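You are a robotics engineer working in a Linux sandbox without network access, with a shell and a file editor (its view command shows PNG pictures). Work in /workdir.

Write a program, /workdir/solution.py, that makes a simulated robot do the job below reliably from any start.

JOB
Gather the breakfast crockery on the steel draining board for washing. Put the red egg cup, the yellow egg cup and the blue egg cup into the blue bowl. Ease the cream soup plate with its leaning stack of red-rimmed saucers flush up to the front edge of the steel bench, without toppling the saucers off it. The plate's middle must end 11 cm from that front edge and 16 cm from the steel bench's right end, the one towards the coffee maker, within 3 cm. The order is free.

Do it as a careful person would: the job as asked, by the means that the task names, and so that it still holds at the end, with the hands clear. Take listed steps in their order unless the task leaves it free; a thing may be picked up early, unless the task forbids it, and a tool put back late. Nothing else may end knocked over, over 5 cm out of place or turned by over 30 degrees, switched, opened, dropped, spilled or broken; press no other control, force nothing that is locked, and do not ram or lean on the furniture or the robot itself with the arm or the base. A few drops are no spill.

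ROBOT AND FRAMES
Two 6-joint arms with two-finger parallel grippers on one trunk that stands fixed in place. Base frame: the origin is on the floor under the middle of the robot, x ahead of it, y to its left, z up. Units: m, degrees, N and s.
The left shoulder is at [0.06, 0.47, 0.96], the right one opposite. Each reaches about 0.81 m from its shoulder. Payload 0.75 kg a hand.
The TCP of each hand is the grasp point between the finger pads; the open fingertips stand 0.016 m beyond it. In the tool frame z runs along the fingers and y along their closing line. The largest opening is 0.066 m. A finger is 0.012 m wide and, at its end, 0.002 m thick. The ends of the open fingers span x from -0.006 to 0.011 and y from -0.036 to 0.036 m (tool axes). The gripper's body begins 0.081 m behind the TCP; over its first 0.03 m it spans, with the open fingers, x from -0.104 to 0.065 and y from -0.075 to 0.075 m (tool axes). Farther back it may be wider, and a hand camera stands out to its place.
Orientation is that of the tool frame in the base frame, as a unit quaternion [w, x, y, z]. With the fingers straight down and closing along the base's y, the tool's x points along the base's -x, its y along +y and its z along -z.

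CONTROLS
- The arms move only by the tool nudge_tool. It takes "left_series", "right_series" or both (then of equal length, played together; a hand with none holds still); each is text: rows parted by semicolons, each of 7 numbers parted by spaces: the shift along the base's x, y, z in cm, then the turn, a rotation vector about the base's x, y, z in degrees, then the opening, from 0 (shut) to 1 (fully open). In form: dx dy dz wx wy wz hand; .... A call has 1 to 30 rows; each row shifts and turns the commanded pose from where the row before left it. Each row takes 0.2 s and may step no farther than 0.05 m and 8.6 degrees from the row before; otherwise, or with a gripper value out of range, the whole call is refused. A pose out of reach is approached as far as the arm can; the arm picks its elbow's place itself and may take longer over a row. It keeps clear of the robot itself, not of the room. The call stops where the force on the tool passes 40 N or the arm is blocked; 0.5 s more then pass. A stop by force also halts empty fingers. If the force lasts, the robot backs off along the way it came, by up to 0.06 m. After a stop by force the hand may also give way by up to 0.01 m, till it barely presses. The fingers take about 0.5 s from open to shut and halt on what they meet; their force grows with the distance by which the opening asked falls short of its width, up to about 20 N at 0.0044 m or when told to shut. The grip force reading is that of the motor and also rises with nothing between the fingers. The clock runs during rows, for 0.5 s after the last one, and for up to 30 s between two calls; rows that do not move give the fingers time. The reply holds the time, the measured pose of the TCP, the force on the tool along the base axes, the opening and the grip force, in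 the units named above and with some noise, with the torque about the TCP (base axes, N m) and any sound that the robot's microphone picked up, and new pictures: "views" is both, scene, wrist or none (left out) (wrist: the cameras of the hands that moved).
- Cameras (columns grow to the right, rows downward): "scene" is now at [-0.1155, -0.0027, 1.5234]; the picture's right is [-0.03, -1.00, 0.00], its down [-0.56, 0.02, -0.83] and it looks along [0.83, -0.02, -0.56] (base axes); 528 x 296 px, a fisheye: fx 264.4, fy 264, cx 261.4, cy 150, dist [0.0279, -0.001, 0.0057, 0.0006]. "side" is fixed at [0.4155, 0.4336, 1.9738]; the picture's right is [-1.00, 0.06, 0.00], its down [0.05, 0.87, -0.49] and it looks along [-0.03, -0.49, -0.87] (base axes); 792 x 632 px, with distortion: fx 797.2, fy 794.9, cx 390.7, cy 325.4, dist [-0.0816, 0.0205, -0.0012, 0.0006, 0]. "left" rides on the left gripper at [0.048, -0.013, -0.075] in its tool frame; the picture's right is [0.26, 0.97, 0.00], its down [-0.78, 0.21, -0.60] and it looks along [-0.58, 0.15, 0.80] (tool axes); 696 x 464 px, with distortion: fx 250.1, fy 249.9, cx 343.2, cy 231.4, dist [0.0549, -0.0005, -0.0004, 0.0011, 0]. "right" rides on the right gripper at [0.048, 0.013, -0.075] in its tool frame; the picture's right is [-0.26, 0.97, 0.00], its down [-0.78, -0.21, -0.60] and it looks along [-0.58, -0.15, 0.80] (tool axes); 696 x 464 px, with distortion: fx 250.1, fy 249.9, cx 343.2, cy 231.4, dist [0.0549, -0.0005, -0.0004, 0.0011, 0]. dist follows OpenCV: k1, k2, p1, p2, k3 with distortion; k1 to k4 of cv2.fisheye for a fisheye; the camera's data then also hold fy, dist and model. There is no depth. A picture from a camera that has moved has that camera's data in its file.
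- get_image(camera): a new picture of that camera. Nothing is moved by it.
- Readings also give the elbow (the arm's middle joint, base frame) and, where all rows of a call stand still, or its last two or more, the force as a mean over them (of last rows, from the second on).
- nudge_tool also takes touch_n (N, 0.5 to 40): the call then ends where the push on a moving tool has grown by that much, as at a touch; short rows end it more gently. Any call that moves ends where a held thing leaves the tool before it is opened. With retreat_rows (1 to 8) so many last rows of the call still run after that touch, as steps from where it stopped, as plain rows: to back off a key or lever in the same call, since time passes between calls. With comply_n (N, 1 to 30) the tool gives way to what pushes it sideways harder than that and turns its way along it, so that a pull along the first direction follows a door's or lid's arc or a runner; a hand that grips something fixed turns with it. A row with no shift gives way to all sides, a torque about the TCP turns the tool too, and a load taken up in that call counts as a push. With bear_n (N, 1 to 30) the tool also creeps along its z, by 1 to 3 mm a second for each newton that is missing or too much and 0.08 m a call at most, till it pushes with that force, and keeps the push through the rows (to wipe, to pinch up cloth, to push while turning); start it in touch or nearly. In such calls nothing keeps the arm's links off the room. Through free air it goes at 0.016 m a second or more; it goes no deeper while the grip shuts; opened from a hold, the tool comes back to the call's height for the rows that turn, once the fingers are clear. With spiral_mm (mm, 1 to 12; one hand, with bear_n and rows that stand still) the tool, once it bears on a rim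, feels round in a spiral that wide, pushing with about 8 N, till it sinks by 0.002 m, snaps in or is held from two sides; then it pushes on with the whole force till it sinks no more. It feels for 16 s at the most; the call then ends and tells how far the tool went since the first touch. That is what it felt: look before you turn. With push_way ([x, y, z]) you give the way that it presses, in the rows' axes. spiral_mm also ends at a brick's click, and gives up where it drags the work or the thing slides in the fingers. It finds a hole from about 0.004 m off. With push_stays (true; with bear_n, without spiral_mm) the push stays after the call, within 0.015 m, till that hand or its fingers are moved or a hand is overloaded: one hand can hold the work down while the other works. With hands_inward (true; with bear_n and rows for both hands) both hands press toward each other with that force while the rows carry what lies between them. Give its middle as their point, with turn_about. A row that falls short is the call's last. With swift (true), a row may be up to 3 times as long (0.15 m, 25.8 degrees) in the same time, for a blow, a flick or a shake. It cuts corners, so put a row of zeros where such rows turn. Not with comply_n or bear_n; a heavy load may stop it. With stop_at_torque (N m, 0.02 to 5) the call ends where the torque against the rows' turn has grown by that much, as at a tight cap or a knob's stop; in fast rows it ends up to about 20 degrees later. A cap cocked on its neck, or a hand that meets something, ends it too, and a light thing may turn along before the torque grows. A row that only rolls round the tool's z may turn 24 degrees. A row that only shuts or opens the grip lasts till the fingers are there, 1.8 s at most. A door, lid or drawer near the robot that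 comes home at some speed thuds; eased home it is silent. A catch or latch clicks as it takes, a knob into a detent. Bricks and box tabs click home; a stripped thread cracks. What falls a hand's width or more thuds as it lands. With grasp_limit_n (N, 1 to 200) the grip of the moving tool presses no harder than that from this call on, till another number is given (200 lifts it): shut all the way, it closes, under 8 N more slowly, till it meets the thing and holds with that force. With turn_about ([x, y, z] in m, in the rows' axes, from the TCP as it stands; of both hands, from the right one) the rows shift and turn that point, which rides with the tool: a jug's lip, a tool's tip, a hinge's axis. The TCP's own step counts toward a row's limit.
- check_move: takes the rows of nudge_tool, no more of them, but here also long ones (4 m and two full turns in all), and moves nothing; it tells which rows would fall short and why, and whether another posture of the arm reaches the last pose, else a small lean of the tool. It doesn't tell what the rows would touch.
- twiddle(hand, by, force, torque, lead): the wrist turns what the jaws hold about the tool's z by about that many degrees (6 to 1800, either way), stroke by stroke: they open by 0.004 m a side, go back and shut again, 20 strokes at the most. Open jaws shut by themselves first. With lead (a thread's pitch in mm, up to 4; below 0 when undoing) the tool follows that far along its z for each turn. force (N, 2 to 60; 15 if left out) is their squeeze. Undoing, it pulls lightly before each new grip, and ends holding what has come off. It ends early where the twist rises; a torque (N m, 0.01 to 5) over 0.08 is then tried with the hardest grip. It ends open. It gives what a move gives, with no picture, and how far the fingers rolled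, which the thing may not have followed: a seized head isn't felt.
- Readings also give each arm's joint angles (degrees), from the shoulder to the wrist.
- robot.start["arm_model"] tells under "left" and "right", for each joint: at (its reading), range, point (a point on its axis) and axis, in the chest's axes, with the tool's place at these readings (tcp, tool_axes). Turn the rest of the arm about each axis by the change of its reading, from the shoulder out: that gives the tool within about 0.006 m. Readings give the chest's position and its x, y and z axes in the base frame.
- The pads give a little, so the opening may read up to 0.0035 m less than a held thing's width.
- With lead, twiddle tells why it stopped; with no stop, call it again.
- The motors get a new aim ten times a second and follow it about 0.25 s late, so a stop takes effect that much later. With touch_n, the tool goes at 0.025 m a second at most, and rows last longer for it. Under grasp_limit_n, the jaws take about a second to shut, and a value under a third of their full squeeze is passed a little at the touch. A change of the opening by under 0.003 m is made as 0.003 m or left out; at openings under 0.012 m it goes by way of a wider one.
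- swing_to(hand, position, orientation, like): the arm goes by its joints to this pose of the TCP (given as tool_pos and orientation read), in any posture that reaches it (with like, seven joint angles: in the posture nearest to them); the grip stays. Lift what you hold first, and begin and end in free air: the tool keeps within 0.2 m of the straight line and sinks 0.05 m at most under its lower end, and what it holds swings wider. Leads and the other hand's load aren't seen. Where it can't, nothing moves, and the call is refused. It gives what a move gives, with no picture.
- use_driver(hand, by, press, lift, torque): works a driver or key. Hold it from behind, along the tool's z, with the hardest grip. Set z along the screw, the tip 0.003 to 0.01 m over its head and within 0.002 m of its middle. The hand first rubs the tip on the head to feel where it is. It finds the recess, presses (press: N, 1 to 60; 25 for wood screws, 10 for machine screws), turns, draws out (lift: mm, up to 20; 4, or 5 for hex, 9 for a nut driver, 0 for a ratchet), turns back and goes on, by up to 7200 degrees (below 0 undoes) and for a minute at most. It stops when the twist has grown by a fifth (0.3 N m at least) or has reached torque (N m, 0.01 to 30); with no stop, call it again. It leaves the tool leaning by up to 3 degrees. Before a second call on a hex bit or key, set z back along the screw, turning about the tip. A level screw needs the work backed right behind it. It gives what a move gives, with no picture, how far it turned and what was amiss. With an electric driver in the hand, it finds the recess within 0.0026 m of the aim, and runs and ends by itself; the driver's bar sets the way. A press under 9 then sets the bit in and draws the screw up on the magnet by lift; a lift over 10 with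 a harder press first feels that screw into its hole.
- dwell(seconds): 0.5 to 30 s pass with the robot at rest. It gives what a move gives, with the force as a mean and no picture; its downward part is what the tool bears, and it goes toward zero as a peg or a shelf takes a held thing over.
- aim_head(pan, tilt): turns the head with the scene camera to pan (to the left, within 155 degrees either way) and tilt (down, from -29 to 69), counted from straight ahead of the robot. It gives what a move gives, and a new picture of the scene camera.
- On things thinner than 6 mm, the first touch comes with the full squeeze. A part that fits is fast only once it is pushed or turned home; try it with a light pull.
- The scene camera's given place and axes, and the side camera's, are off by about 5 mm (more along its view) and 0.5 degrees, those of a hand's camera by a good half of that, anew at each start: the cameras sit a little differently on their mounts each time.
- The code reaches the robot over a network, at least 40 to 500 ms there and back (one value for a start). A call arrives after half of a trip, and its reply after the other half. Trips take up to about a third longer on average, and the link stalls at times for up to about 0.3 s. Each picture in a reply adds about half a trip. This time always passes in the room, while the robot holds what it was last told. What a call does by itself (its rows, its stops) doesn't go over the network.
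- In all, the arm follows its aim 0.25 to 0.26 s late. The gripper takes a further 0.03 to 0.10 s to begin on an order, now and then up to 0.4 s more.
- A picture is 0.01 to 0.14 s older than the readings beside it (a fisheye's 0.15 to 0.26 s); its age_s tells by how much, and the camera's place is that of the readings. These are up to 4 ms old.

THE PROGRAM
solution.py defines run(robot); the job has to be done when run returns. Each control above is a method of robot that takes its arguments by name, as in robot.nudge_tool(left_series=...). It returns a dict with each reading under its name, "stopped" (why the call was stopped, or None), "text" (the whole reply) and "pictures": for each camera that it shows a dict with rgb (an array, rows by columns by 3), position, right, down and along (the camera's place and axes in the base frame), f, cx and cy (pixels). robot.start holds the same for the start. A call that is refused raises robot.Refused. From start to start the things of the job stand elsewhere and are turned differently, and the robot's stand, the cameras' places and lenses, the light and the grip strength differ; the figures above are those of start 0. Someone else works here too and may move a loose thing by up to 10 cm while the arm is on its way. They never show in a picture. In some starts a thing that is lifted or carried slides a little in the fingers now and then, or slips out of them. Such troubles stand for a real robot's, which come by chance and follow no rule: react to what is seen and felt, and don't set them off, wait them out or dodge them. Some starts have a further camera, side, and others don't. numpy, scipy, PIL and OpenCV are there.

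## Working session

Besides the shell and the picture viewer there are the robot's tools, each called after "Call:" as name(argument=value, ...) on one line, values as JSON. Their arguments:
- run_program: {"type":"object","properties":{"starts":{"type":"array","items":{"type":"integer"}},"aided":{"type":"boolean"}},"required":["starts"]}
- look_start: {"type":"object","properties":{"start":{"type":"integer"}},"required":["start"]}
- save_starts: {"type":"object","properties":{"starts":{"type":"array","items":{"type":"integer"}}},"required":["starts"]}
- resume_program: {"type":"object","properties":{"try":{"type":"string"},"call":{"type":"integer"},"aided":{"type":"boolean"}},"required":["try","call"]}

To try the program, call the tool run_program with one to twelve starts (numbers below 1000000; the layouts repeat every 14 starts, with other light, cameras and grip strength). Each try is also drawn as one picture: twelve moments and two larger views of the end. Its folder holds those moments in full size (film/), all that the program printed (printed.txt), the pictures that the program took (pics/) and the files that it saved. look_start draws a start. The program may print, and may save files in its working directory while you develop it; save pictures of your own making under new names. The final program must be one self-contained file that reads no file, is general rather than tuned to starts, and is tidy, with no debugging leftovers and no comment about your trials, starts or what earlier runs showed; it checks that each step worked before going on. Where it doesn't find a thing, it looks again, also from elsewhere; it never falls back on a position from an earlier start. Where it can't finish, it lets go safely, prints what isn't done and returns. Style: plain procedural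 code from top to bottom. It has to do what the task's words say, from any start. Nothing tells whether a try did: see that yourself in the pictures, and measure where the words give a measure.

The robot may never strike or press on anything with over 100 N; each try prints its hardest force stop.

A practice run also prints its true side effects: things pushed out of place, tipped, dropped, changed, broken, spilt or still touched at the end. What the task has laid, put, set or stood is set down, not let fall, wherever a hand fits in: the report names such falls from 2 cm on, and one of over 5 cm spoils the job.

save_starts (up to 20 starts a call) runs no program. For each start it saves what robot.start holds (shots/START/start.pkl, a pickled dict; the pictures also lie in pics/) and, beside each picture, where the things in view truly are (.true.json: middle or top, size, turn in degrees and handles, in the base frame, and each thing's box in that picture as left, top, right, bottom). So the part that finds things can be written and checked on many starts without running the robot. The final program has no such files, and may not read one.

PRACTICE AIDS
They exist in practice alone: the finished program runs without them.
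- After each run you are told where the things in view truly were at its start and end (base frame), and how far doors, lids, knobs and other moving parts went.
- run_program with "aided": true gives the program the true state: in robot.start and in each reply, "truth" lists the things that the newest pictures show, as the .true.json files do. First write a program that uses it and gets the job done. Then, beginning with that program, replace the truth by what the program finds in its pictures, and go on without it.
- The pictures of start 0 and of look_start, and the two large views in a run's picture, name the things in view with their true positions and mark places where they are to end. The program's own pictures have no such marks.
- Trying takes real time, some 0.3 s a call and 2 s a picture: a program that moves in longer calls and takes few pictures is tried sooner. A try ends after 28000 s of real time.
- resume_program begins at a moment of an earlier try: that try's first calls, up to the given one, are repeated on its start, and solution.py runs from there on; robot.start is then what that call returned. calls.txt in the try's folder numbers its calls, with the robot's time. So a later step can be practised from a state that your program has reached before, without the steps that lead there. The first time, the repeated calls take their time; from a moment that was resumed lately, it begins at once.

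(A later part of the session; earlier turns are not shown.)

```bash
cd /workdir/dev && ls && cat p_head.py p_move.py
```

```text
b.sh
c.sh
e1.py
e2.py
e3.py
e4.py
explib.py
final_v1.py.txt
geo.py
hook.py
hook_drop.py
kin.py
lag.py
lag2.py
lastb.py
mk.sh
mkset.py
mont.py
ov.py
p_head.py
p_job.py
p_move.py
p_see.py
show.py
showb.py
sim.py
sim2.py
summ.py
t1.py
t10.py
t11.py
t12.py
t13.py
t14.py
t15.py
t16.py
t17.py
t18.py
t19.py
t2.py
t20.py
t21.py
t22.py
t23.py
t24.py
t25.py
t26.py
t27.py
t28.py
t29.py
t3.py
t30.py
t4.py
t5.py
t6.py
t7.py
t8.py
t9.py
v.sh
viz.py
"""Put three egg cups into the bowl and draw the soup plate with its saucers to the bench's front edge.

Each round looks the bench over with the head camera and does the next step that is still open: one cup into
the bowl, or the plate to its goal. The hands' cameras guide every grip and check what the bowl holds.
Lengths are in metres; yaws and tilts are in degrees. Places on the bench are given as their distances from
its front edge and from its right end.
"""
from types import SimpleNamespace

import cv2
import numpy as np
from scipy.spatial.transform import Rotation

UP, STILL, NOTHING = np.array([0.0, 0.0, 1.0]), np.zeros(3), np.zeros((0, 3))

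# The robot.
FULL_OPENING = 0.066
HAND_LENGTH = 0.20                      # from the wrist to the TCP
WRIST_REACH = 0.600                     # from the shoulder to the wrist
PICKING_REACH = 0.675                   # a cup farther from the shoulder is fetched by the other arm
JOINTS = [0, 1, 3, 4, 5, 6]             # the readings that belong to moving joints
PARKING = {"left": np.array([0.22, 0.42, 1.15]), "right": np.array([0.17, -0.33, 1.15])}
HEAD_AIMS = [(-5, 45), (-15, 52), (8, 40)]
# One half of the open hand as spheres in tool axes (centre, radius): a finger, the camera and the body.
HALF_HAND = np.vstack([np.linspace([0.000, 0.034, 0.012, 0.005], [0.008, 0.046, -0.052, 0.019], 9),
                       [0.053, 0.014, -0.082, 0.020], [0.015, 0.060, -0.095, 0.020]])
# Edges of one open finger as its camera sees them, and a point within it, in tool axes.
FINGER_EDGES = np.array([[[0.0058, 0.0358, 0.016], [0.013, 0.046, -0.015]],
                         [[0.0058, 0.033, 0.016], [-0.004, 0.033, 0.016]],
                         [[-0.004, 0.033, 0.016], [-0.0161, 0.0356, -0.030]]])
FINGER_BODY = np.array([0.003, 0.038, -0.005])

# The bench and the crockery.
BENCH_Z = 0.90
COFFEE_MAKER = (0.20, -0.22, 0.17)      # place and radius of the room that it takes up
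CUP_TOP, CUP_FOOT, CUP_HEIGHT, CUP_WALL = 0.0225, 0.0195, 0.040, 0.0034
HUES = {"red": 2.0, "yellow": 50.0, "blue": 222.0}
SATURATIONS = {"red": (0.25, 0.5), "yellow": (0.3, 0.55), "blue": (0.08, 0.3)}
# A ring is an edge in a dish's pattern: its radius, its depth under the rim, and a weight, above 0 if paler inside.
BOWL = SimpleNamespace(name="bowl", radius=0.069, height=0.063, outside="blue", least_mark=0.25, tips=[0.0],
                       rings=[(0.0660, 0.0, 1.0)])
PLATE = SimpleNamespace(name="plate", radius=0.105, height=0.040, outside=None, least_mark=0.45, tips=[-0.06, 0, 0.06],
                        rings=[(0.105, 0.0, 1.0), (0.097, 0.003, -0.5), (0.0905, 0.0075, 0.5)])
BOWL_WALL = ([0.0, 0.033, 0.046, 0.057, 0.063, 0.066], [0.057, 0.057, 0.043, 0.029, 0.015, 0.0])  # radii, depths
FILLING_DEPTH = 0.019                   # of the top of a cup in the bowl, under the rim

# The handling.
CARRY_Z = 1.025
APPROACH = [0.10, 0.05, 0.0]            # heights over a cup from which the hand looks at it
GRIP_HEIGHT = 0.016                     # of the TCP over the centre of a standing cup
CUP_GRIP, RIM_GRIP, LOST_GRIP = (0.033, 0.05), (0.0007, 0.02), 0.025  # what the shut fingers read
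PINCH_RADIUS, PINCH_TILT, PINCH_OPENING = 0.100, 55, 0.044
PLATE_GOAL, PLATE_TOLERANCE = (0.11, 0.16), 0.015
DISAGREEMENT = np.array([0.015, 0.03, 0.0])  # the most by which head and hand place the same thing apart
SEARCH_PLACES = [(0.10, 0.33), (0.10, 0.12), (0.26, 0.30), (0.24, 0.16)]
ROUNDS, SEARCHES = 16, 4


class Setback(Exception):
    """A step did not work; the robot recovers, looks anew and tries again."""


# ---------------------------------------------------------------- arm motion

def turn(vector):
    return Rotation.from_rotvec(vector).as_matrix()


def turn_between(start, end):
    return Rotation.from_matrix(end @ start.T).as_rotvec()


def heading(degrees):
    return np.array([np.cos(np.radians(degrees)), np.sin(np.radians(degrees)), 0.0])


def yaw_of(vector):
    return np.degrees(np.arctan2(vector[1], vector[0]))


def flat(vectors):
    return np.linalg.norm(vectors[..., :2], axis=-1)


def at_height(point, z):
    return np.array([point[0], point[1], z])


def attitude(yaw, tilt):
    """Tool axes with a level closing line, the fingers tilted from plumb towards yaw."""
    z = heading(yaw) * np.sin(np.radians(tilt)) - UP * np.cos(np.radians(tilt))
    y = heading(yaw + 90)
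    return np.column_stack([np.cross(y, z), y, z])


def read_arm(start, hand):
    model, chest = start["arm_model"][hand], np.array(start["chest position"])
    points = np.array(model["point"]) + chest
    return SimpleNamespace(
        at=np.array(model["at"]), points=points, axes=np.array(model["axis"]), shoulder=points[1],
        tcp=np.array(model["tcp"]) + chest,
        tool=Rotation.from_matrix(np.array(model["tool_axes"]).T).as_matrix(),
        slack=np.zeros(7), opening=FULL_OPENING, load=None,
        backdrops=[start["pictures"][hand]["rgb"]], camera_offset=np.zeros(3), skew=np.zeros(3))


def forward(arm, angles):
    """Tool position, tool axes and Jacobian at these joint angles."""
    rotation, shift, axes, points = np.eye(3), np.zeros(3), [], []
    for j in JOINTS:
        axis = arm.axes[j] / np.linalg.norm(arm.axes[j])
        axes.append(rotation @ axis)
        points.append(rotation @ arm.points[j] + shift)
        step = turn(axis * np.radians(angles[j] - arm.at[j]))
        shift = shift + rotation @ (arm.points[j] - step @ arm.points[j])
        rotation = rotation @ step
    tcp = rotation @ arm.tcp + shift
    jacobian = np.hstack([np.cross(axes, tcp - np.array(points)), axes]).T
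    return tcp, rotation @ arm.tool, jacobian


def inverse(arm, position, tool, angles):
    angles = angles.copy()
    for _ in range(30):
        tcp, axes, jacobian = forward(arm, angles)
        miss = np.concatenate([position - tcp, turn_between(axes, tool)])
        if np.abs(miss).max() < 2e-5:
            break
        step = np.linalg.solve(jacobian.T @ jacobian + 1e-6 * np.eye(6), jacobian.T @ miss)
        angles[JOINTS] += np.degrees(step / max(1.0, np.abs(step).max() / 0.15))
        angles[3] = max(angles[3], 8.0)
    return angles


def overreach(arm, position, tool):
    """How far the wrist would lie beyond its reach; negative within it."""
    return np.linalg.norm(position - HAND_LENGTH * tool[:, 2] - arm.shoulder, axis=-1) - WRIST_REACH


def bearing(arm, position):
    return yaw_of(position - arm.shoulder)


def tool_pose(job, hand):
    w, x, y, z = job.now[hand + "_orientation"]
    return np.array(job.now[hand + "_tool_pos"]), Rotation.from_quat([x, y, z, w]).as_matrix()


def slack_limit(arm, position):
    """Degrees by which each joint trails its command through friction."""
    radius = np.linalg.norm((position - arm.shoulder)[:2])
    return np.array([0.12, 2.2 * radius, 0.0, 0.45, 0.15, 0.2, 0.15])


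def send_rows(job, hand, rows):
    """Play rows of a shift (m) and a turn (degrees), minding that a held cup stays in the fingers."""
    arm = job.arms[hand]
    rows = [[*100 * shift, *spin, arm.opening / FULL_OPENING] for shift, spin in rows]
    text = ";".join(" ".join("%.4f" % value for value in row) for row in rows)
    try:
        job.now = job.robot.nudge_tool(**{hand + "_series": text}, views="none")
    except job.robot.Refused as refusal:
        raise Setback("a move of the %s arm was refused: %s" % (hand, refusal))
    if arm.load and job.now[hand + "_grip_width"] < LOST_GRIP:
        colour, arm.load = arm.load.colour, None
        raise Setback("the %s egg cup slipped out of the fingers" % colour)


def stride(job, hand, position, tool, step):
    """One call along the straight line to a pose, each joint led by its slack. True at the line's end."""
    arm = job.arms[hand]
    here, held = tool_pose(job, hand)
    angles = np.array(job.now[hand + "_joint angles"])
    origin = forward(arm, angles)[0]
    swing = turn_between(held, tool)
    count = int(max(1, np.ceil(np.linalg.norm(position - here) / step), np.ceil(np.linalg.norm(swing) / 0.08)))
    aim = angles + arm.slack
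    last, rows = forward(arm, aim), []
    for k in range(1, count + 1):
        point, axes = origin + (position - here) * k / count, turn(swing * k / count) @ held
        outward = point - HAND_LENGTH * axes[:, 2] - arm.shoulder
        point = point - outward / np.linalg.norm(outward) * max(0.0, overreach(arm, point, axes) - 0.003)
        ahead = inverse(arm, point, axes, angles)
        limit = slack_limit(arm, point)
        slack = np.clip(aim - angles + 6 * (ahead - angles), -limit, limit)
        pose = forward(arm, ahead + slack)
        shift, spin = pose[0] - last[0], np.degrees(turn_between(last[1], pose[1]))
        parts = int(max(np.linalg.norm(shift) // 0.045, np.linalg.norm(spin) // 8)) + 1
        if len(rows) + parts > 30:
            break
        rows += [(shift / parts, spin / parts)] * parts
        angles, aim, last, reached = ahead, ahead + slack, pose, k == count
    send_rows(job, hand, rows)
    limit = slack_limit(arm, tool_pose(job, hand)[0])
    arm.slack = np.clip(aim - job.now[hand + "_joint angles"], -limit, limit)
    if job.now["stopped"]:
        arm.slack = np.zeros(7)
    return reached and not job.now["stopped"]


def move(job, hand, position, tool=None, step=0.025, trims=2):
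    """Go straight to a pose, going on after a stop and trimming up to so many times where the hand ends far off."""
    tool, stops = tool_pose(job, hand)[1] if tool is None else tool, 0
    while stops < 3:
        if stride(job, hand, position, tool, step):
            miss = tool_pose(job, hand)[0] - position
            if trims == 0 or (flat(miss) < 0.01 and -0.013 < miss[2] < 0.02):
                return
            trims -= 1
        stops += bool(job.now["stopped"])
    raise Setback("the %s arm is held up" % hand)


def lower(job, hand, position, tool):
    """Come down on a pose, the last centimetre in short steps that end where something bears the hand up."""
    move(job, hand, at_height(position, min(tool_pose(job, hand)[0][2], position[2] + 0.01)), tool, 0.008, trims=0)
    height, lag = tool_pose(job, hand)[0][2], 0.0
    while height > position[2] + 0.0015 and lag < 0.006:
        drop = min(0.005, height - position[2])
        send_rows(job, hand, [(-drop / 2 * UP, STILL)] * 2)
        lag += drop - height + tool_pose(job, hand)[0][2]
        height = tool_pose(job, hand)[0][2]
    if lag > 0.003:
        send_rows(job, hand, [(lag * UP, STILL)])


def set_opening(job, hand, width):
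    """Open or shut the fingers; returns the width at which they end."""
    if width != job.arms[hand].opening:
        job.arms[hand].opening = width
        send_rows(job, hand, [(STILL, STILL)] * 4)
    return job.now[hand + "_grip_width"]
```

```bash
cd /workdir/dev && cat p_see.py
```

```text
# ---------------------------------------------------------------- vision

def unit(vectors):
    return vectors / np.maximum(np.linalg.norm(vectors, axis=-1, keepdims=True), 1e-9)


def ramp(values, low, high):
    return np.clip((values - low) / (high - low), 0.0, 1.0)


def project(picture, points):
    """Pixels of base-frame points; those behind the camera land far outside the picture."""
    local = (points - picture["position"]) @ np.array([picture["right"], picture["down"], picture["along"]]).T
    depth, k = np.maximum(local[..., 2], 1e-3), picture["dist"]
    x, y = local[..., 0] / depth, local[..., 1] / depth
    r2 = x * x + y * y + 1e-12
    if picture["model"] == "fisheye":
        angle = np.arctan(np.sqrt(r2))
        scale = angle * np.polyval([k[3], k[2], k[1], k[0], 1.0], angle ** 2) / np.sqrt(r2)
        x, y = x * scale, y * scale
    else:
        r2 = np.minimum(r2, 4.0)
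        scale = np.polyval([k[4], k[1], k[0], 1.0], r2)
        x, y = (x * scale + 2 * k[2] * x * y + k[3] * (r2 + 2 * x * x),
                y * scale + 2 * k[3] * x * y + k[2] * (r2 + 2 * y * y))
    pixels = np.stack([picture["f"] * x + picture["cx"], picture["fy"] * y + picture["cy"]], axis=-1)
    return np.where(local[..., 2:] > 1e-3, np.clip(pixels, -9000, 9000), -9000)


def sample(image, pixels):
    count = pixels.size // 2
    maps = np.pad(pixels.reshape(count, 2).astype(np.float32), ((0, -count % 256), (0, 0))).reshape(-1, 256, 2)
    values = cv2.remap(image, maps, None, cv2.INTER_LINEAR, borderMode=cv2.BORDER_REPLICATE)
    return values.reshape(maps.size // 2, -1)[:count].reshape(pixels.shape[:-1] + image.shape[2:])


def in_view(picture, pixels):
    rows, columns = picture["rgb"].shape[:2]
    return (pixels >= 2).all(axis=-1) & (pixels[..., 0] < columns - 2) & (pixels[..., 1] < rows - 2)


def smooth(picture):
    return cv2.GaussianBlur(picture["rgb"].astype(np.float32), (0, 0), 0.7)


def colour_map(picture, colour):
    """From 0 to 1, how much each pixel has the colour of that egg cup."""
    hue, saturation, value = cv2.split(cv2.cvtColor(smooth(picture), cv2.COLOR_RGB2HSV))
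    off = np.abs((hue - HUES[colour] + 180) % 360 - 180)
    return ramp(off, 24, 12) * ramp(saturation, *SATURATIONS[colour]) * ramp(value * saturation, 4, 14)


def cross_axes(axis):
    first = unit(np.cross(axis, [0.37, 0.91, 0.19]))
    return first, np.cross(axis, first)


def circles(centres, axes, radius, count=48):
    """Points and tangents of one circle for each centre and axis."""
    first, second = (v[:, None] for v in cross_axes(axes))
    angle = np.linspace(0, 2 * np.pi, count, endpoint=False)[:, None]
    return (centres[:, None] + radius * (first * np.cos(angle) + second * np.sin(angle)),
            second * np.cos(angle) - first * np.sin(angle))


def cup_outlines(eye, centres, axes):
    """Points and tangents of the outline of a cup, for each centre and axis (foot to mouth)."""
    sight = eye - centres
    above = (sight * axes).sum(axis=1, keepdims=True)
    aside = sight - above * axes
    near = unit(aside)[:, None]
    side = np.cross(axes[:, None], near)
    flare = (CUP_TOP - CUP_FOOT) / CUP_HEIGHT
    cone = (CUP_TOP + CUP_FOOT) / 2 + flare * above
    graze = np.arccos(np.clip(cone / np.linalg.norm(aside, axis=1, keepdims=True), -0.999, 0.999))
    arc, run = (np.arange(16) + 0.5) / 8 - 1, (np.arange(6) + 0.5) / 6 - 0.5
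    front, back = graze * arc, np.pi + (np.pi - graze) * arc
    end = np.where(above > 0, 0.5, -0.5) * np.ones(16)
    angle = np.hstack([back, front, graze * np.ones(6), -graze * np.ones(6)])[..., None]
    level = np.hstack([end, -end, np.tile(run, (len(centres), 2))])[..., None] * CUP_HEIGHT
    outward = near * np.cos(angle) + side * np.sin(angle)
    points = centres[:, None] + level * axes[:, None] + ((CUP_TOP + CUP_FOOT) / 2 + flare * level) * outward
    tangents = side * np.cos(angle) - near * np.sin(angle)
    tangents[:, 32:] = axes[:, None] + flare * outward[:, 32:]
    return points, tangents


def across_edge(picture, centres, points, tangents, gap):
    """Pixels just inside and just outside an outline, and which of them are in the picture."""
    pixels = project(picture, points)
    normal = unit(project(picture, points + 5e-4 * tangents) - pixels)[..., ::-1] * [1, -1]
    inward = project(picture, points + 0.05 * (centres - points)) - pixels
    normal *= np.sign((normal * inward).sum(axis=-1, keepdims=True))
    return pixels + gap * normal, pixels - gap * normal, in_view(picture, pixels)


def best_fit(score, seeds, spread, gaps):
    """Climb from the best seeds to the parameters that score highest, judging ever finer edges."""
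    random = np.random.default_rng(0)
    crowd, spread = np.asarray(seeds, float), np.asarray(spread, float)
    for gap in gaps:
        marks = np.concatenate([score(part, gap) for part in np.array_split(crowd, len(crowd) // 3000 + 1)])
        order = np.argsort(-marks)[:12]
        leaders = crowd[order]
        crowd = np.vstack([leaders, np.repeat(leaders, 40, axis=0)
                           + spread * random.normal(size=(40 * len(leaders), len(spread)))])
        spread = spread * 0.72
    return leaders[0], marks[order[0]]


def grid(*ranges):
    return np.stack(np.meshgrid(*ranges, indexing="ij"), axis=-1).reshape(-1, len(ranges))


def span(middle, half, step):
    return middle + np.arange(-round(half / step), round(half / step) + 1) * step


def tipped(poses):
    """Axes that are tipped from upright by the vectors in columns 3 and 4."""
    return Rotation.from_rotvec(np.column_stack([-poses[:, 4], poses[:, 3], np.zeros(len(poses))])).apply(UP)


def axis_of(pose):
    return tipped(pose[None])[0]


def tip_of(axis):
    return np.arccos(np.clip(axis[2], -1, 1)) * unit(axis[:2])


def contrast(inner, outer):
    return np.linalg.norm(inner - outer, axis=-1) / (np.linalg.norm(inner + outer, axis=-1) / 2 + 25)


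def brighter(first, second):
    ratio = (first[..., :3].sum(axis=-1) + 40) / (second[..., :3].sum(axis=-1) + 40)
    return np.maximum(np.tanh(2.5 * np.log(ratio)), 0)


def cup_scorer(picture, colour):
    """Scores cup poses (centre, tip) by edges along the outline and the mouth with the colour inside."""
    tint = colour_map(picture, colour)
    image = np.dstack([smooth(picture), tint])

    def score(poses, gap):
        centres, axes = poses[:, :3], tipped(poses)
        points, tangents = cup_outlines(picture["position"], centres, axes)
        inner, outer, shown = across_edge(picture, centres[:, None], points, tangents, gap)
        inner, outer = sample(image, inner), sample(image, outer)
        edge = np.tanh(2.5 * contrast(inner[..., :3], outer[..., :3]))
        edge *= np.maximum(1 - outer[..., 3], brighter(inner, outer))
        leak = (shown * outer[..., 3] * ramp(edge, 0.3, 0.1)).mean(axis=1)
        inside = sample(tint, project(picture, points + 0.15 * (centres[:, None] - points)))
        outline = (shown * edge * (inside + inner[..., 3]) / 2).mean(axis=1)
        mouths = centres + axes * CUP_HEIGHT / 2
        inner, outer, shown = across_edge(picture, mouths[:, None], *circles(mouths, axes, CUP_TOP - CUP_WALL, 24), gap)
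        inner, outer = sample(image, inner), sample(image, outer)
        facing = ((picture["position"] - mouths) * axes).sum(axis=1) > 0
        mouth = facing * (shown * outer[..., 3] * brighter(outer, inner)).mean(axis=1)
        filled = sample(tint, project(picture, (points + centres[:, None]) / 2)).mean(axis=1)
        return (outline + 0.5 * mouth) * (0.3 + 0.7 * filled) * (1 - leak)

    return score


def dish_scorer(picture, dish):
    """Scores poses (rim's centre, tip) of a dish by the edges along its rings."""
    image = np.log(smooth(picture)[..., 0] + 12)
    tint = colour_map(picture, dish.outside) if dish.outside else np.zeros_like(image)

    def score(poses, gap):
        axes, total = tipped(poses), 0.0
        for radius, depth, weight in dish.rings:
            centres = poses[:, :3] - depth * axes
            inner, outer, shown = across_edge(picture, centres[:, None], *circles(centres, axes, radius), gap)
            edge = np.tanh(1.5 * (sample(image, inner) - sample(image, outer)))
            if dish.outside:
                edge *= (1 - sample(tint, inner)) * (0.3 + 0.7 * sample(tint, outer))
            total = total + weight * (shown * edge).sum(axis=1) / np.maximum(shown.sum(axis=1), 30)
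        return total

    return score


def top_view(picture, origin, yaw, ahead, left):
    """Log brightness of the bench's plane on a grid along and across the heading yaw."""
    points = origin + ahead[:, None, None] * heading(yaw) + left[None, :, None] * heading(yaw + 90)
    pixels = project(picture, points)
    return np.where(in_view(picture, pixels), np.log(sample(smooth(picture), pixels).mean(axis=-1) + 8), np.nan)


def find_corner(picture):
    """The bench's front right corner and the yaw of its depth direction, or None."""
    origin, ahead, front = BENCH_Z * UP, np.arange(0.10, 0.60, 0.001), (0.0, None, None)
    for yaw in span(0, 10, 0.5):
        view = top_view(picture, origin, yaw, ahead, np.arange(-0.15, 0.35, 0.005))
        rise = np.quantile(np.nan_to_num(view[:-10] - view[10:]), 0.3, axis=1)
        strong = np.flatnonzero(rise > 0.13)
        if len(strong):
            first = max(strong[-1] - 12, 0)
            peak = first + np.argmax(rise[first:strong[-1] + 1])
            front = max(front, (ahead[peak] + 0.05 * rise[peak], ahead[peak], yaw))
    if front[1] is None:
        return None
    _, depth, yaw = front
    left = np.arange(-0.65, 0.10, 0.001)
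    view = top_view(picture, origin, yaw, depth + np.arange(0.08, 0.36, 0.005), left)
    profile = np.median(np.nan_to_num(view, nan=np.nanmedian(view)), axis=0)
    places = np.arange(60, len(left) - 30)
    board, gap, steel = (np.array([profile[k + a:k + b].mean() for k in places])
                         for a, b in ((-55, -40), (-24, -8), (0, 25)))
    marks = np.minimum(board - gap, 3 * (steel - gap)) + 0.3 * (board - steel)
    if marks.max() < 0.4:
        return None
    around = places[np.argmax(marks)] + np.arange(-10, 11)
    end = left[around[np.argmax(profile[around + 4] - profile[around - 4])]]
    return origin + (depth - 0.005) * heading(yaw) + (end + 0.007) * heading(yaw + 90), yaw


def upright(centres):
    return np.column_stack([centres, np.zeros((len(centres), 2))])


def far_bowl_scorer(picture):
    """Scores places of the bowl's rim by the pale inside under its far half and the blue wall under its near half."""
    light, tint = smooth(picture), colour_map(picture, "blue")

    def score(poses, gap):
        rims, axes = poses[:, :3], tipped(poses)
        points, tangents = circles(rims, axes, BOWL.radius - 0.003)
        outward = unit(points - rims[:, None])
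        near = (outward * unit((picture["position"] - rims) * [1, 1, 0])[:, None]).sum(axis=-1) > 0.1
        inner, outer, shown = across_edge(picture, rims[:, None], points, tangents, gap)
        pale = (1 - sample(tint, inner)) * shown
        edge = pale * np.where(near, sample(tint, outer), brighter(sample(light, inner), sample(light, outer)))
        wall = near * sample(tint, project(picture, points - 0.003 * outward - 0.022 * UP))
        return edge.mean(axis=1) * (0.1 + 0.9 * wall.sum(axis=1) / near.sum(axis=1))

    return score


def far_plate_scorer(picture):
    """Scores places of the plate's rim by how much paler that thin line is than what lies outside it."""
    image = np.log(smooth(picture)[..., 0] + 12)

    def score(poses, gap):
        rims = poses[:, :3]
        points, tangents = circles(rims, tipped(poses), PLATE.radius - 0.003)
        inner, outer, shown = across_edge(picture, rims[:, None], points, tangents, 2 * gap)
        return (shown * np.tanh(1.5 * (sample(image, (inner + outer) / 2) - sample(image, outer)))).mean(axis=1)

    return score


def dish_from_afar(picture, dish, places):
    """The centre of a dish's rim in the scene picture and its score, searched over these places."""
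    score = far_bowl_scorer(picture) if dish is BOWL else far_plate_scorer(picture)
    pose, mark = best_fit(score, upright(places + dish.height * UP), [0.003, 0.003, 0, 0, 0], [1.8, 1.5, 1.3, 1.3, 1.3])
    return pose[:3], mark


def cup_from_afar(picture, colour, places):
    """The centre of a cup in the scene picture and its score, searched over these places."""
    pose, mark = best_fit(cup_scorer(picture, colour), upright(places + CUP_HEIGHT / 2 * UP),
                          [0.003, 0.003, 0, 0, 0], [1.8, 1.5, 1.3, 1.3])
    return pose[:3], mark


def dish_from_close(picture, dish, guess, reach):
    """The pose of a dish's rim in a hand's picture and its score, within reach of the guess."""
    step = max(0.003, reach / 24)
    seeds = grid(span(guess[0], reach, step), span(guess[1], reach, step), span(guess[2], 0.012, 0.004),
                 dish.tips, dish.tips)
    return best_fit(dish_scorer(picture, dish), seeds, [0.002, 0.002, 0.002, 0.03, 0.03],
                    [1300 * step, 4, 3, 3, 2, 2, 2, 2])


def cup_from_close(picture, colour, centres, tips):
    """The pose of a cup in a hand's picture and its score, searched over these centres and tips."""
    pixels = project(picture, centres)
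    centres = centres[in_view(picture, pixels) & (sample(colour_map(picture, colour), pixels) > 0.3)]
    if not len(centres):
        return np.zeros(5), 0.0
    seeds = np.vstack([upright(centres) + [0, 0, 0, *tip] for tip in tips])
    seeds = np.random.default_rng(0).permutation(seeds)[:9000]
    score = cup_scorer(picture, colour)
    pose, _ = best_fit(score, seeds, [0.003, 0.003, 0.003, 0.06, 0.06], [5, 4, 3, 3, 2, 2])
    return best_fit(score, [pose], [0.001, 0.001, 0.001, 0.04, 0.04], [2, 2, 1.5, 1.5, 1.5, 1.5])


def camera_offset(picture, position, tool):
    """By how much a hand's camera sits off its given place (tool axes), from the outline of the open fingers."""
    image = smooth(picture)
    share = np.linspace(0.08, 0.92, 12)[:, None]
    edges = [(start * side, end * side) for side in (np.ones(3), np.array([1, -1, 1])) for start, end in FINGER_EDGES]
    points = np.vstack([start + share * (end - start) for start, end in edges]) @ tool.T + position
    tangents = unit(np.repeat([end - start for start, end in edges], len(share), axis=0)) @ tool.T
    bodies = np.repeat([FINGER_BODY, FINGER_BODY * [1, -1, 1]], len(points) // 2, axis=0) @ tool.T + position

    def score(offsets, gap):
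        shifts = (offsets @ tool.T)[:, None]
        inner, outer, _ = across_edge(picture, bodies - shifts, points - shifts, tangents, gap)
        inner, outer = sample(image, inner), sample(image, outer)
        return (np.tanh(2.5 * contrast(inner, outer)) + brighter(outer, inner)).mean(axis=1) / 2

    return best_fit(score, grid(*[span(0, 0.014, 0.002)] * 3), [0.001] * 3, [4, 3, 2, 2, 1.5, 1.5, 1.5])[0]


def patches_in_bowl(picture, colour, rim):
    """What that cup covers, seen through the bowl's mouth, as points from the rim's centre at a cup's height."""
    offsets = grid(span(0, 0.06, 0.003), span(0, 0.06, 0.003), [-FILLING_DEPTH])
    sight = picture["position"] - rim - offsets
    crossing = offsets + sight * FILLING_DEPTH / sight[:, 2:]
    offsets = offsets[np.linalg.norm(crossing, axis=1) < BOWL.radius - 0.009]
    patch = offsets[sample(colour_map(picture, colour), project(picture, rim + offsets)) > 0.8]
    if len(patch) < 30:
        return NOTHING
    patch = patch[flat(patch - np.median(patch, axis=0)) < 0.036]
    return np.vstack([patch, (patch + patch.mean(axis=0)) / 2]) if len(patch) else NOTHING
```

```bash
cd /workdir/dev && cat p_job.py
```

```text
# ---------------------------------------------------------------- finding things

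def on_bench(job, depth, left):
    """Places given by their distances from the bench's front edge and right end."""
    return job.corner + np.multiply.outer(depth, heading(job.yaw)) + np.multiply.outer(left, heading(job.yaw + 90))


def take_picture(job, camera):
    return job.robot.get_image(camera=camera)["pictures"][camera]


def look(job, hand):
    """A picture of a hand's camera with its place corrected; the first ones with open fingers calibrate it."""
    arm, picture = job.arms[hand], take_picture(job, hand)
    position, tool = tool_pose(job, hand)
    if len(arm.backdrops) < 6 and job.now[hand + "_grip_width"] > 0.065 and position[2] > BENCH_Z + 0.07:
        arm.backdrops.append(picture["rgb"])
        arm.camera_offset = camera_offset(dict(picture, rgb=np.max(arm.backdrops, axis=0)), position, tool)
    skew = turn(tool @ arm.skew)
    return dict(picture, position=position + skew @ (picture["position"] + tool @ arm.camera_offset - position),
                **{name: skew @ picture[name] for name in ("right", "down", "along")})


def true_up(job, hand, axis):
    """Take the little that a standing thing seems to lean as an error of the hand's read orientation."""
    if flat(axis) < 0.14 and axis[2] > 0:
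        job.arms[hand].skew = job.arms[hand].skew + 0.6 * np.cross(axis, UP) @ tool_pose(job, hand)[1]


def missing_cups(job):
    return [colour for colour in HUES if colour not in job.cups and colour not in job.gathered]


def read_scene(job, picture):
    """Note where the bench's corner, the plate, the bowl and the cups are. False if a dish or the bench is not seen."""
    found = find_corner(picture)
    if found is None:
        return False
    job.corner, job.yaw = found
    places = on_bench(job, *grid(np.arange(0.015, 0.44, 0.006), np.arange(0.015, 0.50, 0.006)).T)
    for dish in (PLATE, BOWL):
        rim, mark = dish_from_afar(picture, dish, places)
        if mark < dish.least_mark:
            return False
        job.rims[dish.name] = rim
        places = places[flat(places - rim) > dish.radius + 0.008]
    job.cups = {}
    for colour in HUES:
        vacant = (flat(places[:, None] - job.vacant[colour]) < 0.03).any(axis=1)
        centre, mark = cup_from_afar(picture, colour, places[~vacant])
        if mark > (0.55 if colour in job.gathered else 0.3):
            job.cups[colour] = centre
            job.gathered.discard(colour)
    return True


def survey(job):
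    """With both arms out of the way, look the bench over, from several aims of the head if need be."""
    for hand in PARKING:
        park(job, hand)
    seen = False
    for pan, tilt in HEAD_AIMS:
        job.now = job.robot.aim_head(pan=pan, tilt=tilt)
        seen = read_scene(job, take_picture(job, "scene")) or seen
        if seen and not missing_cups(job):
            break
    if not seen:
        raise Setback("the bench with the plate and the bowl is not to be seen")


def fit_dish(job, picture, dish):
    """The pose of a dish's rim and its score, looked for where it was and, failing that, farther around."""
    guess = at_height(job.rims[dish.name], BENCH_Z + dish.height)
    fit = dish_from_close(picture, dish, guess, 0.036)
    return fit if fit[1] > 0.45 else max(fit, dish_from_close(picture, dish, guess, 0.13), key=lambda fit: fit[1])


def sight_dish(job, picture, dish):
    """Update the place of a dish from a hand's picture; returns how far off it was, and its axis."""
    pose, mark = fit_dish(job, picture, dish)
    if mark < 0.2:
        raise Setback("the %s is not where it was" % dish.name)
    off, job.rims[dish.name] = flat(pose[:3] - job.rims[dish.name]), pose[:3]
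    return off, axis_of(pose)


def find_cup(job, picture, colour, guess, reach):
    """Update the place of a cup, standing or lying, within reach of the guess. Returns its axis, or None."""
    centres = grid(span(guess[0], reach, 0.004), span(guess[1], reach, 0.004), BENCH_Z + np.arange(0.004, 0.06, 0.004))
    on_plate = flat(centres - job.rims["plate"]) < PLATE.radius - 0.01
    centres = centres[np.where(on_plate, centres[:, 2] > BENCH_Z + 0.026, centres[:, 2] < BENCH_Z + 0.038)]
    centres = centres[flat(centres - job.rims["bowl"]) > BOWL.radius - 0.01]
    pose, mark = cup_from_close(picture, colour, centres, [(0.0, 0.0)])
    if mark < 0.7:
        lying = cup_from_close(picture, colour, centres, [tip_of(heading(yaw)) for yaw in range(0, 360, 30)])
        pose, mark = lying if lying[1] > mark + 0.05 else (pose, mark)
    if mark < 0.4 or flat(pose[:3] - job.rims["bowl"]) < BOWL.radius - 0.02:
        return None
    job.cups[colour] = pose[:3]
    return axis_of(pose)


def follow_cup(picture, colour, centre, axis):
    """The pose of a cup that is expected to have about this centre and axis, and its score."""
    return cup_from_close(picture, colour, centre + grid(*[span(0, 0.016, 0.004)] * 3),
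                          tip_of(axis) + grid(*[span(0, 0.3, 0.3)] * 2))


def sight_cup(job, picture, colour, axis):
    """Update the place of a cup that was just seen with this axis. Returns its axis, or None."""
    pose, mark = follow_cup(picture, colour, job.cups[colour], axis)
    if mark < 0.45:
        return find_cup(job, picture, colour, job.cups[colour], 0.128)
    job.cups[colour] = pose[:3]
    return axis_of(pose)


def sight_load(job, hand, picture):
    """Update how the held cup sits in the fingers."""
    load = job.arms[hand].load
    position, tool = tool_pose(job, hand)
    pose, mark = follow_cup(picture, load.colour, position + tool @ load.centre, tool @ load.axis)
    if mark > 0.35:
        load.centre, load.axis = (pose[:3] - position) @ tool, axis_of(pose) @ tool


# ---------------------------------------------------------------- planning

def nearest_hand(job, point):
    return min(job.arms, key=lambda hand: flat(point - job.arms[hand].shoulder))


def easy_tilt(arm, point, ahead=0.0, spare=0.035):
    """The least tilt with which the fingers point at that point from so far off, with some reach to spare."""
    for tilt in range(15, 45, 5):
        tool = attitude(bearing(arm, point), tilt)
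        if overreach(arm, point - ahead * tool[:, 2], tool) < -spare:
            return tilt
    return 45


def obstacles(job, without=None):
    """What stands on and beside the board, as upright cylinders: centre of the top and radius."""
    standing = [(job.rims[dish.name], dish.radius) for dish in (PLATE, BOWL)]
    standing += [(centre + CUP_HEIGHT / 2 * UP, CUP_TOP) for colour, centre in job.cups.items() if colour != without]
    return standing + [(on_bench(job, *COFFEE_MAKER[:2]) + UP, COFFEE_MAKER[2])]


def hand_spheres(tool):
    """Centres (from the TCP, base axes) and radii of the spheres that make up the open hand."""
    spheres = np.vstack([HALF_HAND, HALF_HAND * [1, -1, 1, 1]])
    return spheres[:, :3] @ tool.T, spheres[:, 3]


def load_outline(load, tool):
    """Points round the foot and the mouth of the held cup (from the TCP, base axes)."""
    centre, axis = (tool @ load.centre)[None], (tool @ load.axis)[None]
    return np.vstack([circles(centre + along * CUP_HEIGHT * axis, axis, radius, 20)[0][0]
                      for along, radius in ((-0.5, CUP_FOOT), (0.5, CUP_TOP))])


def clearance(standing, position, tool):
    """The least gap between the open hand and the obstacles."""
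    centres, radii = hand_spheres(tool)
    return min((np.maximum(flat(position + centres - top) - radius, position[2] + centres[:, 2] - top[2]) - radii).min()
               for top, radius in standing)


def grip_point(centre, axis):
    """Where the TCP takes a cup: just under the top of a standing one, near the axis of a lying one."""
    return centre + UP * (GRIP_HEIGHT if abs(axis[2]) > 0.7 else 0.006)


def grasp_attitude(job, hand, colour, axis, wanted_tilt):
    """Yaw and tilt for gripping that cup: in reach, clear of other things and near the wanted tilt."""
    arm, standing, options = job.arms[hand], obstacles(job, colour), []
    grip = grip_point(job.cups[colour], axis)
    straight = bearing(arm, grip)
    yaws = span(straight, 60, 10) if abs(axis[2]) > 0.7 else yaw_of(axis) + np.arange(0, 360, 90)
    for yaw in yaws:
        aside = abs((yaw - straight + 180) % 360 - 180)
        for tilt in range(0, 50, 5):
            tool = attitude(yaw, tilt)
            stretch = overreach(arm, grip, tool)
            if stretch < -0.008 and aside < 100:
                lengthwise = abs(axis @ tool[:, 1]) > 0.7
                cost = (abs(tilt - wanted_tilt) / 10 + aside / 30 + 3 * lengthwise + 60 * max(0.0, stretch + 0.035)
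                        + 500 * max(0.0, 0.012 - clearance(standing, grip, tool)))
                options.append((cost, yaw, tilt))
    if not options:
        raise Setback("the %s egg cup is out of reach" % colour)
    return min(options)[1:]


def free_place(job):
    """A place on the board with room around it that both arms reach well."""
    places = on_bench(job, *grid(np.arange(0.07, 0.20, 0.01), np.arange(0.08, 0.37, 0.01)).T)
    room = np.min([flat(places - top) - radius for top, radius in obstacles(job)], axis=0)
    reach = np.max([flat(places - arm.shoulder) for arm in job.arms.values()], axis=0)
    return places[np.argmax(4 * np.minimum(room, 0.08) - reach)]


def heights_over_bowl(offsets, centres, radii):
    """For each offset from the rim's centre, the least height at which a body of spheres is clear of the bowl."""
    rings, distances = np.arange(0.0, BOWL.radius + 0.001, 0.001), np.arange(0.0, 0.1, 0.001)
    wall, heights = -np.interp(rings, *BOWL_WALL), []
    for centre, radius in zip(centres, radii):
        bulge = radius ** 2 - (distances[:, None] - rings) ** 2
        profile = np.where(bulge > 0, wall + np.sqrt(np.abs(bulge)), -BOWL.height).max(axis=1)
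        heights.append(np.interp(flat(offsets + centre), distances, profile) - centre[2])
    return np.max(heights, axis=0)


def spot_in_bowl(job, hand, yaw, tilt):
    """Cost and TCP position of the best spot to let go at: deep in the bowl, beside the cups in it or leaving room."""
    arm, rim, tool = job.arms[hand], job.rims["bowl"], attitude(yaw, tilt)
    spots = grid(span(0, 0.044, 0.002), span(0, 0.044, 0.002), [0.0])
    spots = spots[flat(spots) < 0.043]
    if len(job.filling):
        crowding = 3 * np.maximum(CUP_TOP + 0.0025 - flat(spots[:, None] - job.filling).min(axis=1), 0)
    else:
        crowding = 2 * flat(spots - 0.017 * heading(bearing(arm, rim) + 15))
    centre, outline = tool @ arm.load.centre, load_outline(arm.load, tool)
    offsets = (spots - centre) * [1, 1, 0]
    offsets[:, 2] = np.maximum(heights_over_bowl(offsets, outline, [0.0012] * len(outline)),
                               heights_over_bowl(offsets, *hand_spheres(tool)))
    stretch = overreach(arm, rim + offsets, tool)
    twist = 0.0003 * abs(tilt - arm.load.tilt) + 0.0001 * abs(yaw - bearing(arm, rim))
    strain = 0.3 * np.maximum(stretch + 0.035, 0) + 5 * np.maximum(stretch + 0.005, 0)
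    cost = offsets[:, 2] + centre[2] + crowding + twist + strain
    return cost.min(), rim + offsets[np.argmin(cost)]


def plate_way(job):
    """The shift that takes the plate to its goal."""
    return at_height(on_bench(job, *PLATE_GOAL) - job.rims["plate"], 0.0)


# ---------------------------------------------------------------- handling the cups

def rise(job, hand):
    """Straight up to carrying height, drawing back only as far as the arm's reach demands."""
    arm, (position, tool) = job.arms[hand], tool_pose(job, hand)
    if position[2] < CARRY_Z - 0.015:
        position[2] = CARRY_Z
        position -= max(0.0, overreach(arm, position, tool)) * heading(bearing(arm, position))
        move(job, hand, position, step=0.015)


def travel(job, hand, position, tool):
    rise(job, hand)
    move(job, hand, position, tool)


def park(job, hand):
    if np.linalg.norm(tool_pose(job, hand)[0] - PARKING[hand]) > 0.03:
        travel(job, hand, PARKING[hand], attitude(bearing(job.arms[hand], PARKING[hand]), 0))


def inspect_bowl(job):
    """Look straight down into the bowl, the hand rolled to bring its camera over it, and note what it holds."""
    rim = job.rims["bowl"]
    hand = nearest_hand(job, rim)
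    arm = job.arms[hand]
    tool = attitude(bearing(arm, rim), easy_tilt(arm, rim, 0.115, 0.02))
    lookout = rim - tool @ [0.012, 0.0, 0.115]
    set_opening(job, hand, FULL_OPENING)
    travel(job, hand, lookout, tool)
    move(job, hand, lookout, tool @ turn(np.radians(-155) * UP), trims=0)
    picture = look(job, hand)
    move(job, hand, lookout, tool, trims=0)
    sight_dish(job, picture, BOWL)
    patches = {colour: patches_in_bowl(picture, colour, job.rims["bowl"]) for colour in HUES if colour not in job.cups}
    job.gathered |= {colour for colour, patch in patches.items() if len(patch)}
    job.filling = np.vstack([NOTHING] + [patches[colour] for colour in job.gathered])


def search_cups(job):
    """Look for the cups that the head does not see with the hands' cameras: in the bowl, then over the board."""
    inspect_bowl(job)
    for depth, left in SEARCH_PLACES:
        place = on_bench(job, depth, left)
        hand = nearest_hand(job, place)
        if missing_cups(job):
            park(job, "left" if hand == "right" else "right")
            tool = attitude(bearing(job.arms[hand], place), easy_tilt(job.arms[hand], place, 0.2))
            set_opening(job, hand, FULL_OPENING)
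            travel(job, hand, place - tool @ [0.0, 0.0, 0.22], tool)
            picture = look(job, hand)
            for colour in missing_cups(job):
                find_cup(job, picture, colour, place, 0.2)
    for hand in PARKING:
        park(job, hand)


def pick_cup(job, hand, colour, wanted_tilt):
    """Close in on a cup in stages, looking at each, then grip it."""
    set_opening(job, hand, FULL_OPENING)
    stage, axis = 0, UP
    for _ in range(12):
        centre, planned = job.cups[colour], axis
        if stage < 2:
            yaw, tilt = grasp_attitude(job, hand, colour, axis, wanted_tilt)
        slant = max(0.5, 0.9 * np.tan(np.radians(tilt)))
        target, tool = grip_point(centre, axis) + APPROACH[stage] * (UP - slant * heading(yaw)), attitude(yaw, tilt)
        if stage == 0:
            travel(job, hand, target, tool)
            axis = find_cup(job, look(job, hand), colour, centre, 0.128)
        elif stage == 1:
            move(job, hand, target, tool, step=0.012)
            axis = sight_cup(job, look(job, hand), colour, axis)
        else:
            lower(job, hand, target, tool)
            axis = sight_cup(job, look(job, hand), colour, axis)
        if axis is None:
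            job.vacant[colour] = np.vstack([job.vacant[colour], centre])
            raise Setback("the %s egg cup is not where it was" % colour)
        position, tool = tool_pose(job, hand)
        miss = position - grip_point(job.cups[colour], axis)
        if stage < 2:
            true_up(job, hand, axis)
        elif abs(miss @ heading(yaw)) < 0.004 and abs(miss @ tool[:, 1]) < 0.006 and -0.009 < miss[2] < 0.004:
            break
        if flat(job.cups[colour] - centre) > (0.04 if stage == 0 else 0.015) or abs(planned @ axis) < 0.8:
            stage = 0
        elif stage == 2 and miss[2] < -0.009:
            stage = 1
        else:
            stage = min(stage + 1, 2)
    else:
        raise Setback("the fingers do not come to lie around the %s egg cup" % colour)
    if not CUP_GRIP[0] < set_opening(job, hand, 0.0) < CUP_GRIP[1]:
        set_opening(job, hand, FULL_OPENING)
        raise Setback("the fingers missed the %s egg cup" % colour)
    job.arms[hand].load = SimpleNamespace(colour=colour, tilt=tilt, axis=axis @ tool,
                                          centre=(job.cups.pop(colour) - position) @ tool * [1, 0, 1])


def let_go(job, hand):
    job.arms[hand].load = None
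    set_opening(job, hand, FULL_OPENING)
    rise(job, hand)


def set_on_bench(job, hand):
    """Set the held cup on a free place of the board, the fingers tilted as they picked it up."""
    arm, place = job.arms[hand], free_place(job)
    yaw = bearing(arm, place)
    tool = attitude(yaw, arm.load.tilt)
    travel(job, hand, at_height(place, CARRY_Z - 0.01) - 0.02 * heading(yaw), tool)
    sight_load(job, hand, look(job, hand))
    lower(job, hand, at_height(place, BENCH_Z - 0.002 - load_outline(arm.load, tool)[:, 2].min()), tool)
    let_go(job, hand)


def set_in_bowl(job, hand):
    """Carry the held cup over the bowl, lower it beside the others, let go and see that it is in."""
    arm, colour = job.arms[hand], job.arms[hand].load.colour
    for _ in range(4):
        rim = job.rims["bowl"]
        yaw, tilt = bearing(arm, rim), easy_tilt(arm, rim)
        travel(job, hand, at_height(rim, CARRY_Z + 0.01) - 0.001 * (tilt + 10) * heading(yaw), attitude(yaw, tilt))
        if not sight_bowl_and_load(job, hand):
            continue
        attitudes = grid(span(yaw, 30, 15), np.arange(15, 50, 5))
        yaw, tilt = min(attitudes, key=lambda pair: spot_in_bowl(job, hand, *pair)[0])
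        target, tool = spot_in_bowl(job, hand, yaw, tilt)[1], attitude(yaw, tilt)
        move(job, hand, target + (CARRY_Z - target[2]) * (UP - 0.2 * heading(yaw)), tool, step=0.012)
        if not sight_bowl_and_load(job, hand):
            continue
        target = spot_in_bowl(job, hand, yaw, tilt)[1]
        lower(job, hand, target, tool)
        pose, mark = fit_dish(job, look(job, hand), BOWL)
        if mark > 0.45 and flat(pose[:3] - job.rims["bowl"]) > 0.025:
            job.rims["bowl"] = pose[:3]
        elif tool_pose(job, hand)[0][2] > target[2] + 0.012:
            job.filling = np.vstack([job.filling, target + tool @ arm.load.centre - job.rims["bowl"]])
        else:
            break
    else:
        raise Setback("the %s egg cup does not get down into the bowl" % colour)
    let_go(job, hand)
    inspect_bowl(job)
    if colour not in job.gathered:
        raise Setback("the %s egg cup is not to be seen in the bowl" % colour)


def sight_bowl_and_load(job, hand):
    """Update the bowl and the held cup from one picture. False if the bowl has changed its place."""
    picture = look(job, hand)
    sight_load(job, hand, picture)
    off, axis = sight_dish(job, picture, BOWL)
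    true_up(job, hand, axis)
    return off < 0.03


def gather_cup(job):
    """Put the next cup into the bowl, or within reach of the arm that serves the bowl."""
    server = nearest_hand(job, job.rims["bowl"])
    colour = min(job.cups, key=lambda name: flat(job.cups[name] - job.arms[server].shoulder))
    if flat(job.cups[colour] - job.arms[server].shoulder) < PICKING_REACH:
        pick_cup(job, server, colour, min(easy_tilt(job.arms[server], job.rims["bowl"]), 35))
        set_in_bowl(job, server)
    else:
        helper = nearest_hand(job, job.cups[colour])
        pick_cup(job, helper, colour, 20)
        set_on_bench(job, helper)


# ---------------------------------------------------------------- handling the plate

def pinch_plate(job, hand):
    """Take the plate's near rim between the fingers, one above it and one below, looking twice on the way."""
    set_opening(job, hand, FULL_OPENING)
    for _ in range(4):
        way = plate_way(job)
        yaw = np.clip(yaw_of(-way), -30, 15) if way[0] < -0.03 else 0.0
        tool, ahead = attitude(yaw, PINCH_TILT) @ turn(-np.pi / 2 * UP), heading(yaw)
        for standoff in (0.10 * UP - 0.05 * ahead + 0.03 * tool[:, 0], 0.04 * (UP - ahead)):
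            move(job, hand, job.rims["plate"] - PINCH_RADIUS * ahead + standoff, tool)
            off, axis = sight_dish(job, look(job, hand), PLATE)
            true_up(job, hand, axis)
        if off < 0.02:
            break
    else:
        raise Setback("the plate does not keep its place")
    set_opening(job, hand, PINCH_OPENING)
    lower(job, hand, job.rims["plate"] - PINCH_RADIUS * ahead, tool)
    if not RIM_GRIP[0] < set_opening(job, hand, 0.0) < RIM_GRIP[1]:
        release_plate(job, hand)
        raise Setback("the fingers missed the plate's rim")


def release_plate(job, hand):
    set_opening(job, hand, PINCH_OPENING)
    position, tool = tool_pose(job, hand)
    move(job, hand, position - 0.045 * tool[:, 2], step=0.008, trims=0)


def slide_plate(job):
    """Draw the plate by its rim along the board to its goal, in short pulls that keep it level."""
    hand, seen_by_head = "right", job.rims["plate"]
    pinch_plate(job, hand)
    # Within what head and hand can disagree by, the plate has not moved and the goal is off by the same.
    way = plate_way(job) + np.clip(job.rims["plate"] - seen_by_head, -DISAGREEMENT, DISAGREEMENT)
    start, tool = tool_pose(job, hand)
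    pulls = int(flat(way) // 0.035) + 1
    try:
        for share in np.arange(1, pulls + 1) / pulls:
            move(job, hand, start + share * way + 0.003 * UP, tool, step=0.004, trims=0)
            if job.now[hand + "_grip_width"] < RIM_GRIP[0]:
                raise Setback("the plate's rim slipped out of the fingers")
        lower(job, hand, start + way, tool)
    finally:
        release_plate(job, hand)


# ---------------------------------------------------------------- the job

def recover(job):
    """Set down what is held, and lift the hands clear."""
    for hand, arm in job.arms.items():
        if arm.load:
            set_on_bench(job, hand)
        rise(job, hand)


def run(robot):
    job = SimpleNamespace(robot=robot, now=robot.start, arms={hand: read_arm(robot.start, hand) for hand in PARKING},
                          rims={}, cups={}, gathered=set(), filling=NOTHING, vacant=dict.fromkeys(HUES, NOTHING))
    searches, plate_placed = 0, False
    for _ in range(ROUNDS):
        try:
            recover(job)
            survey(job)
            plate_placed = flat(plate_way(job)) < PLATE_TOLERANCE
            if missing_cups(job) and searches < SEARCHES:
                searches += 1
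                search_cups(job)
            if job.cups:
                gather_cup(job)
            elif not plate_placed:
                slide_plate(job)
            else:
                break
        except Setback as setback:
            print("Setback:", setback)
    for _ in range(3):
        try:
            recover(job)
            for hand in PARKING:
                park(job, hand)
            break
        except Setback as setback:
            print("Setback:", setback)
    undone = ["the %s egg cup is not in the bowl" % colour for colour in HUES if colour not in job.gathered]
    undone += [] if plate_placed else ["the plate is not at the bench's front edge"]
    print("Not done: " + "; ".join(undone) if undone else "Done.")
```

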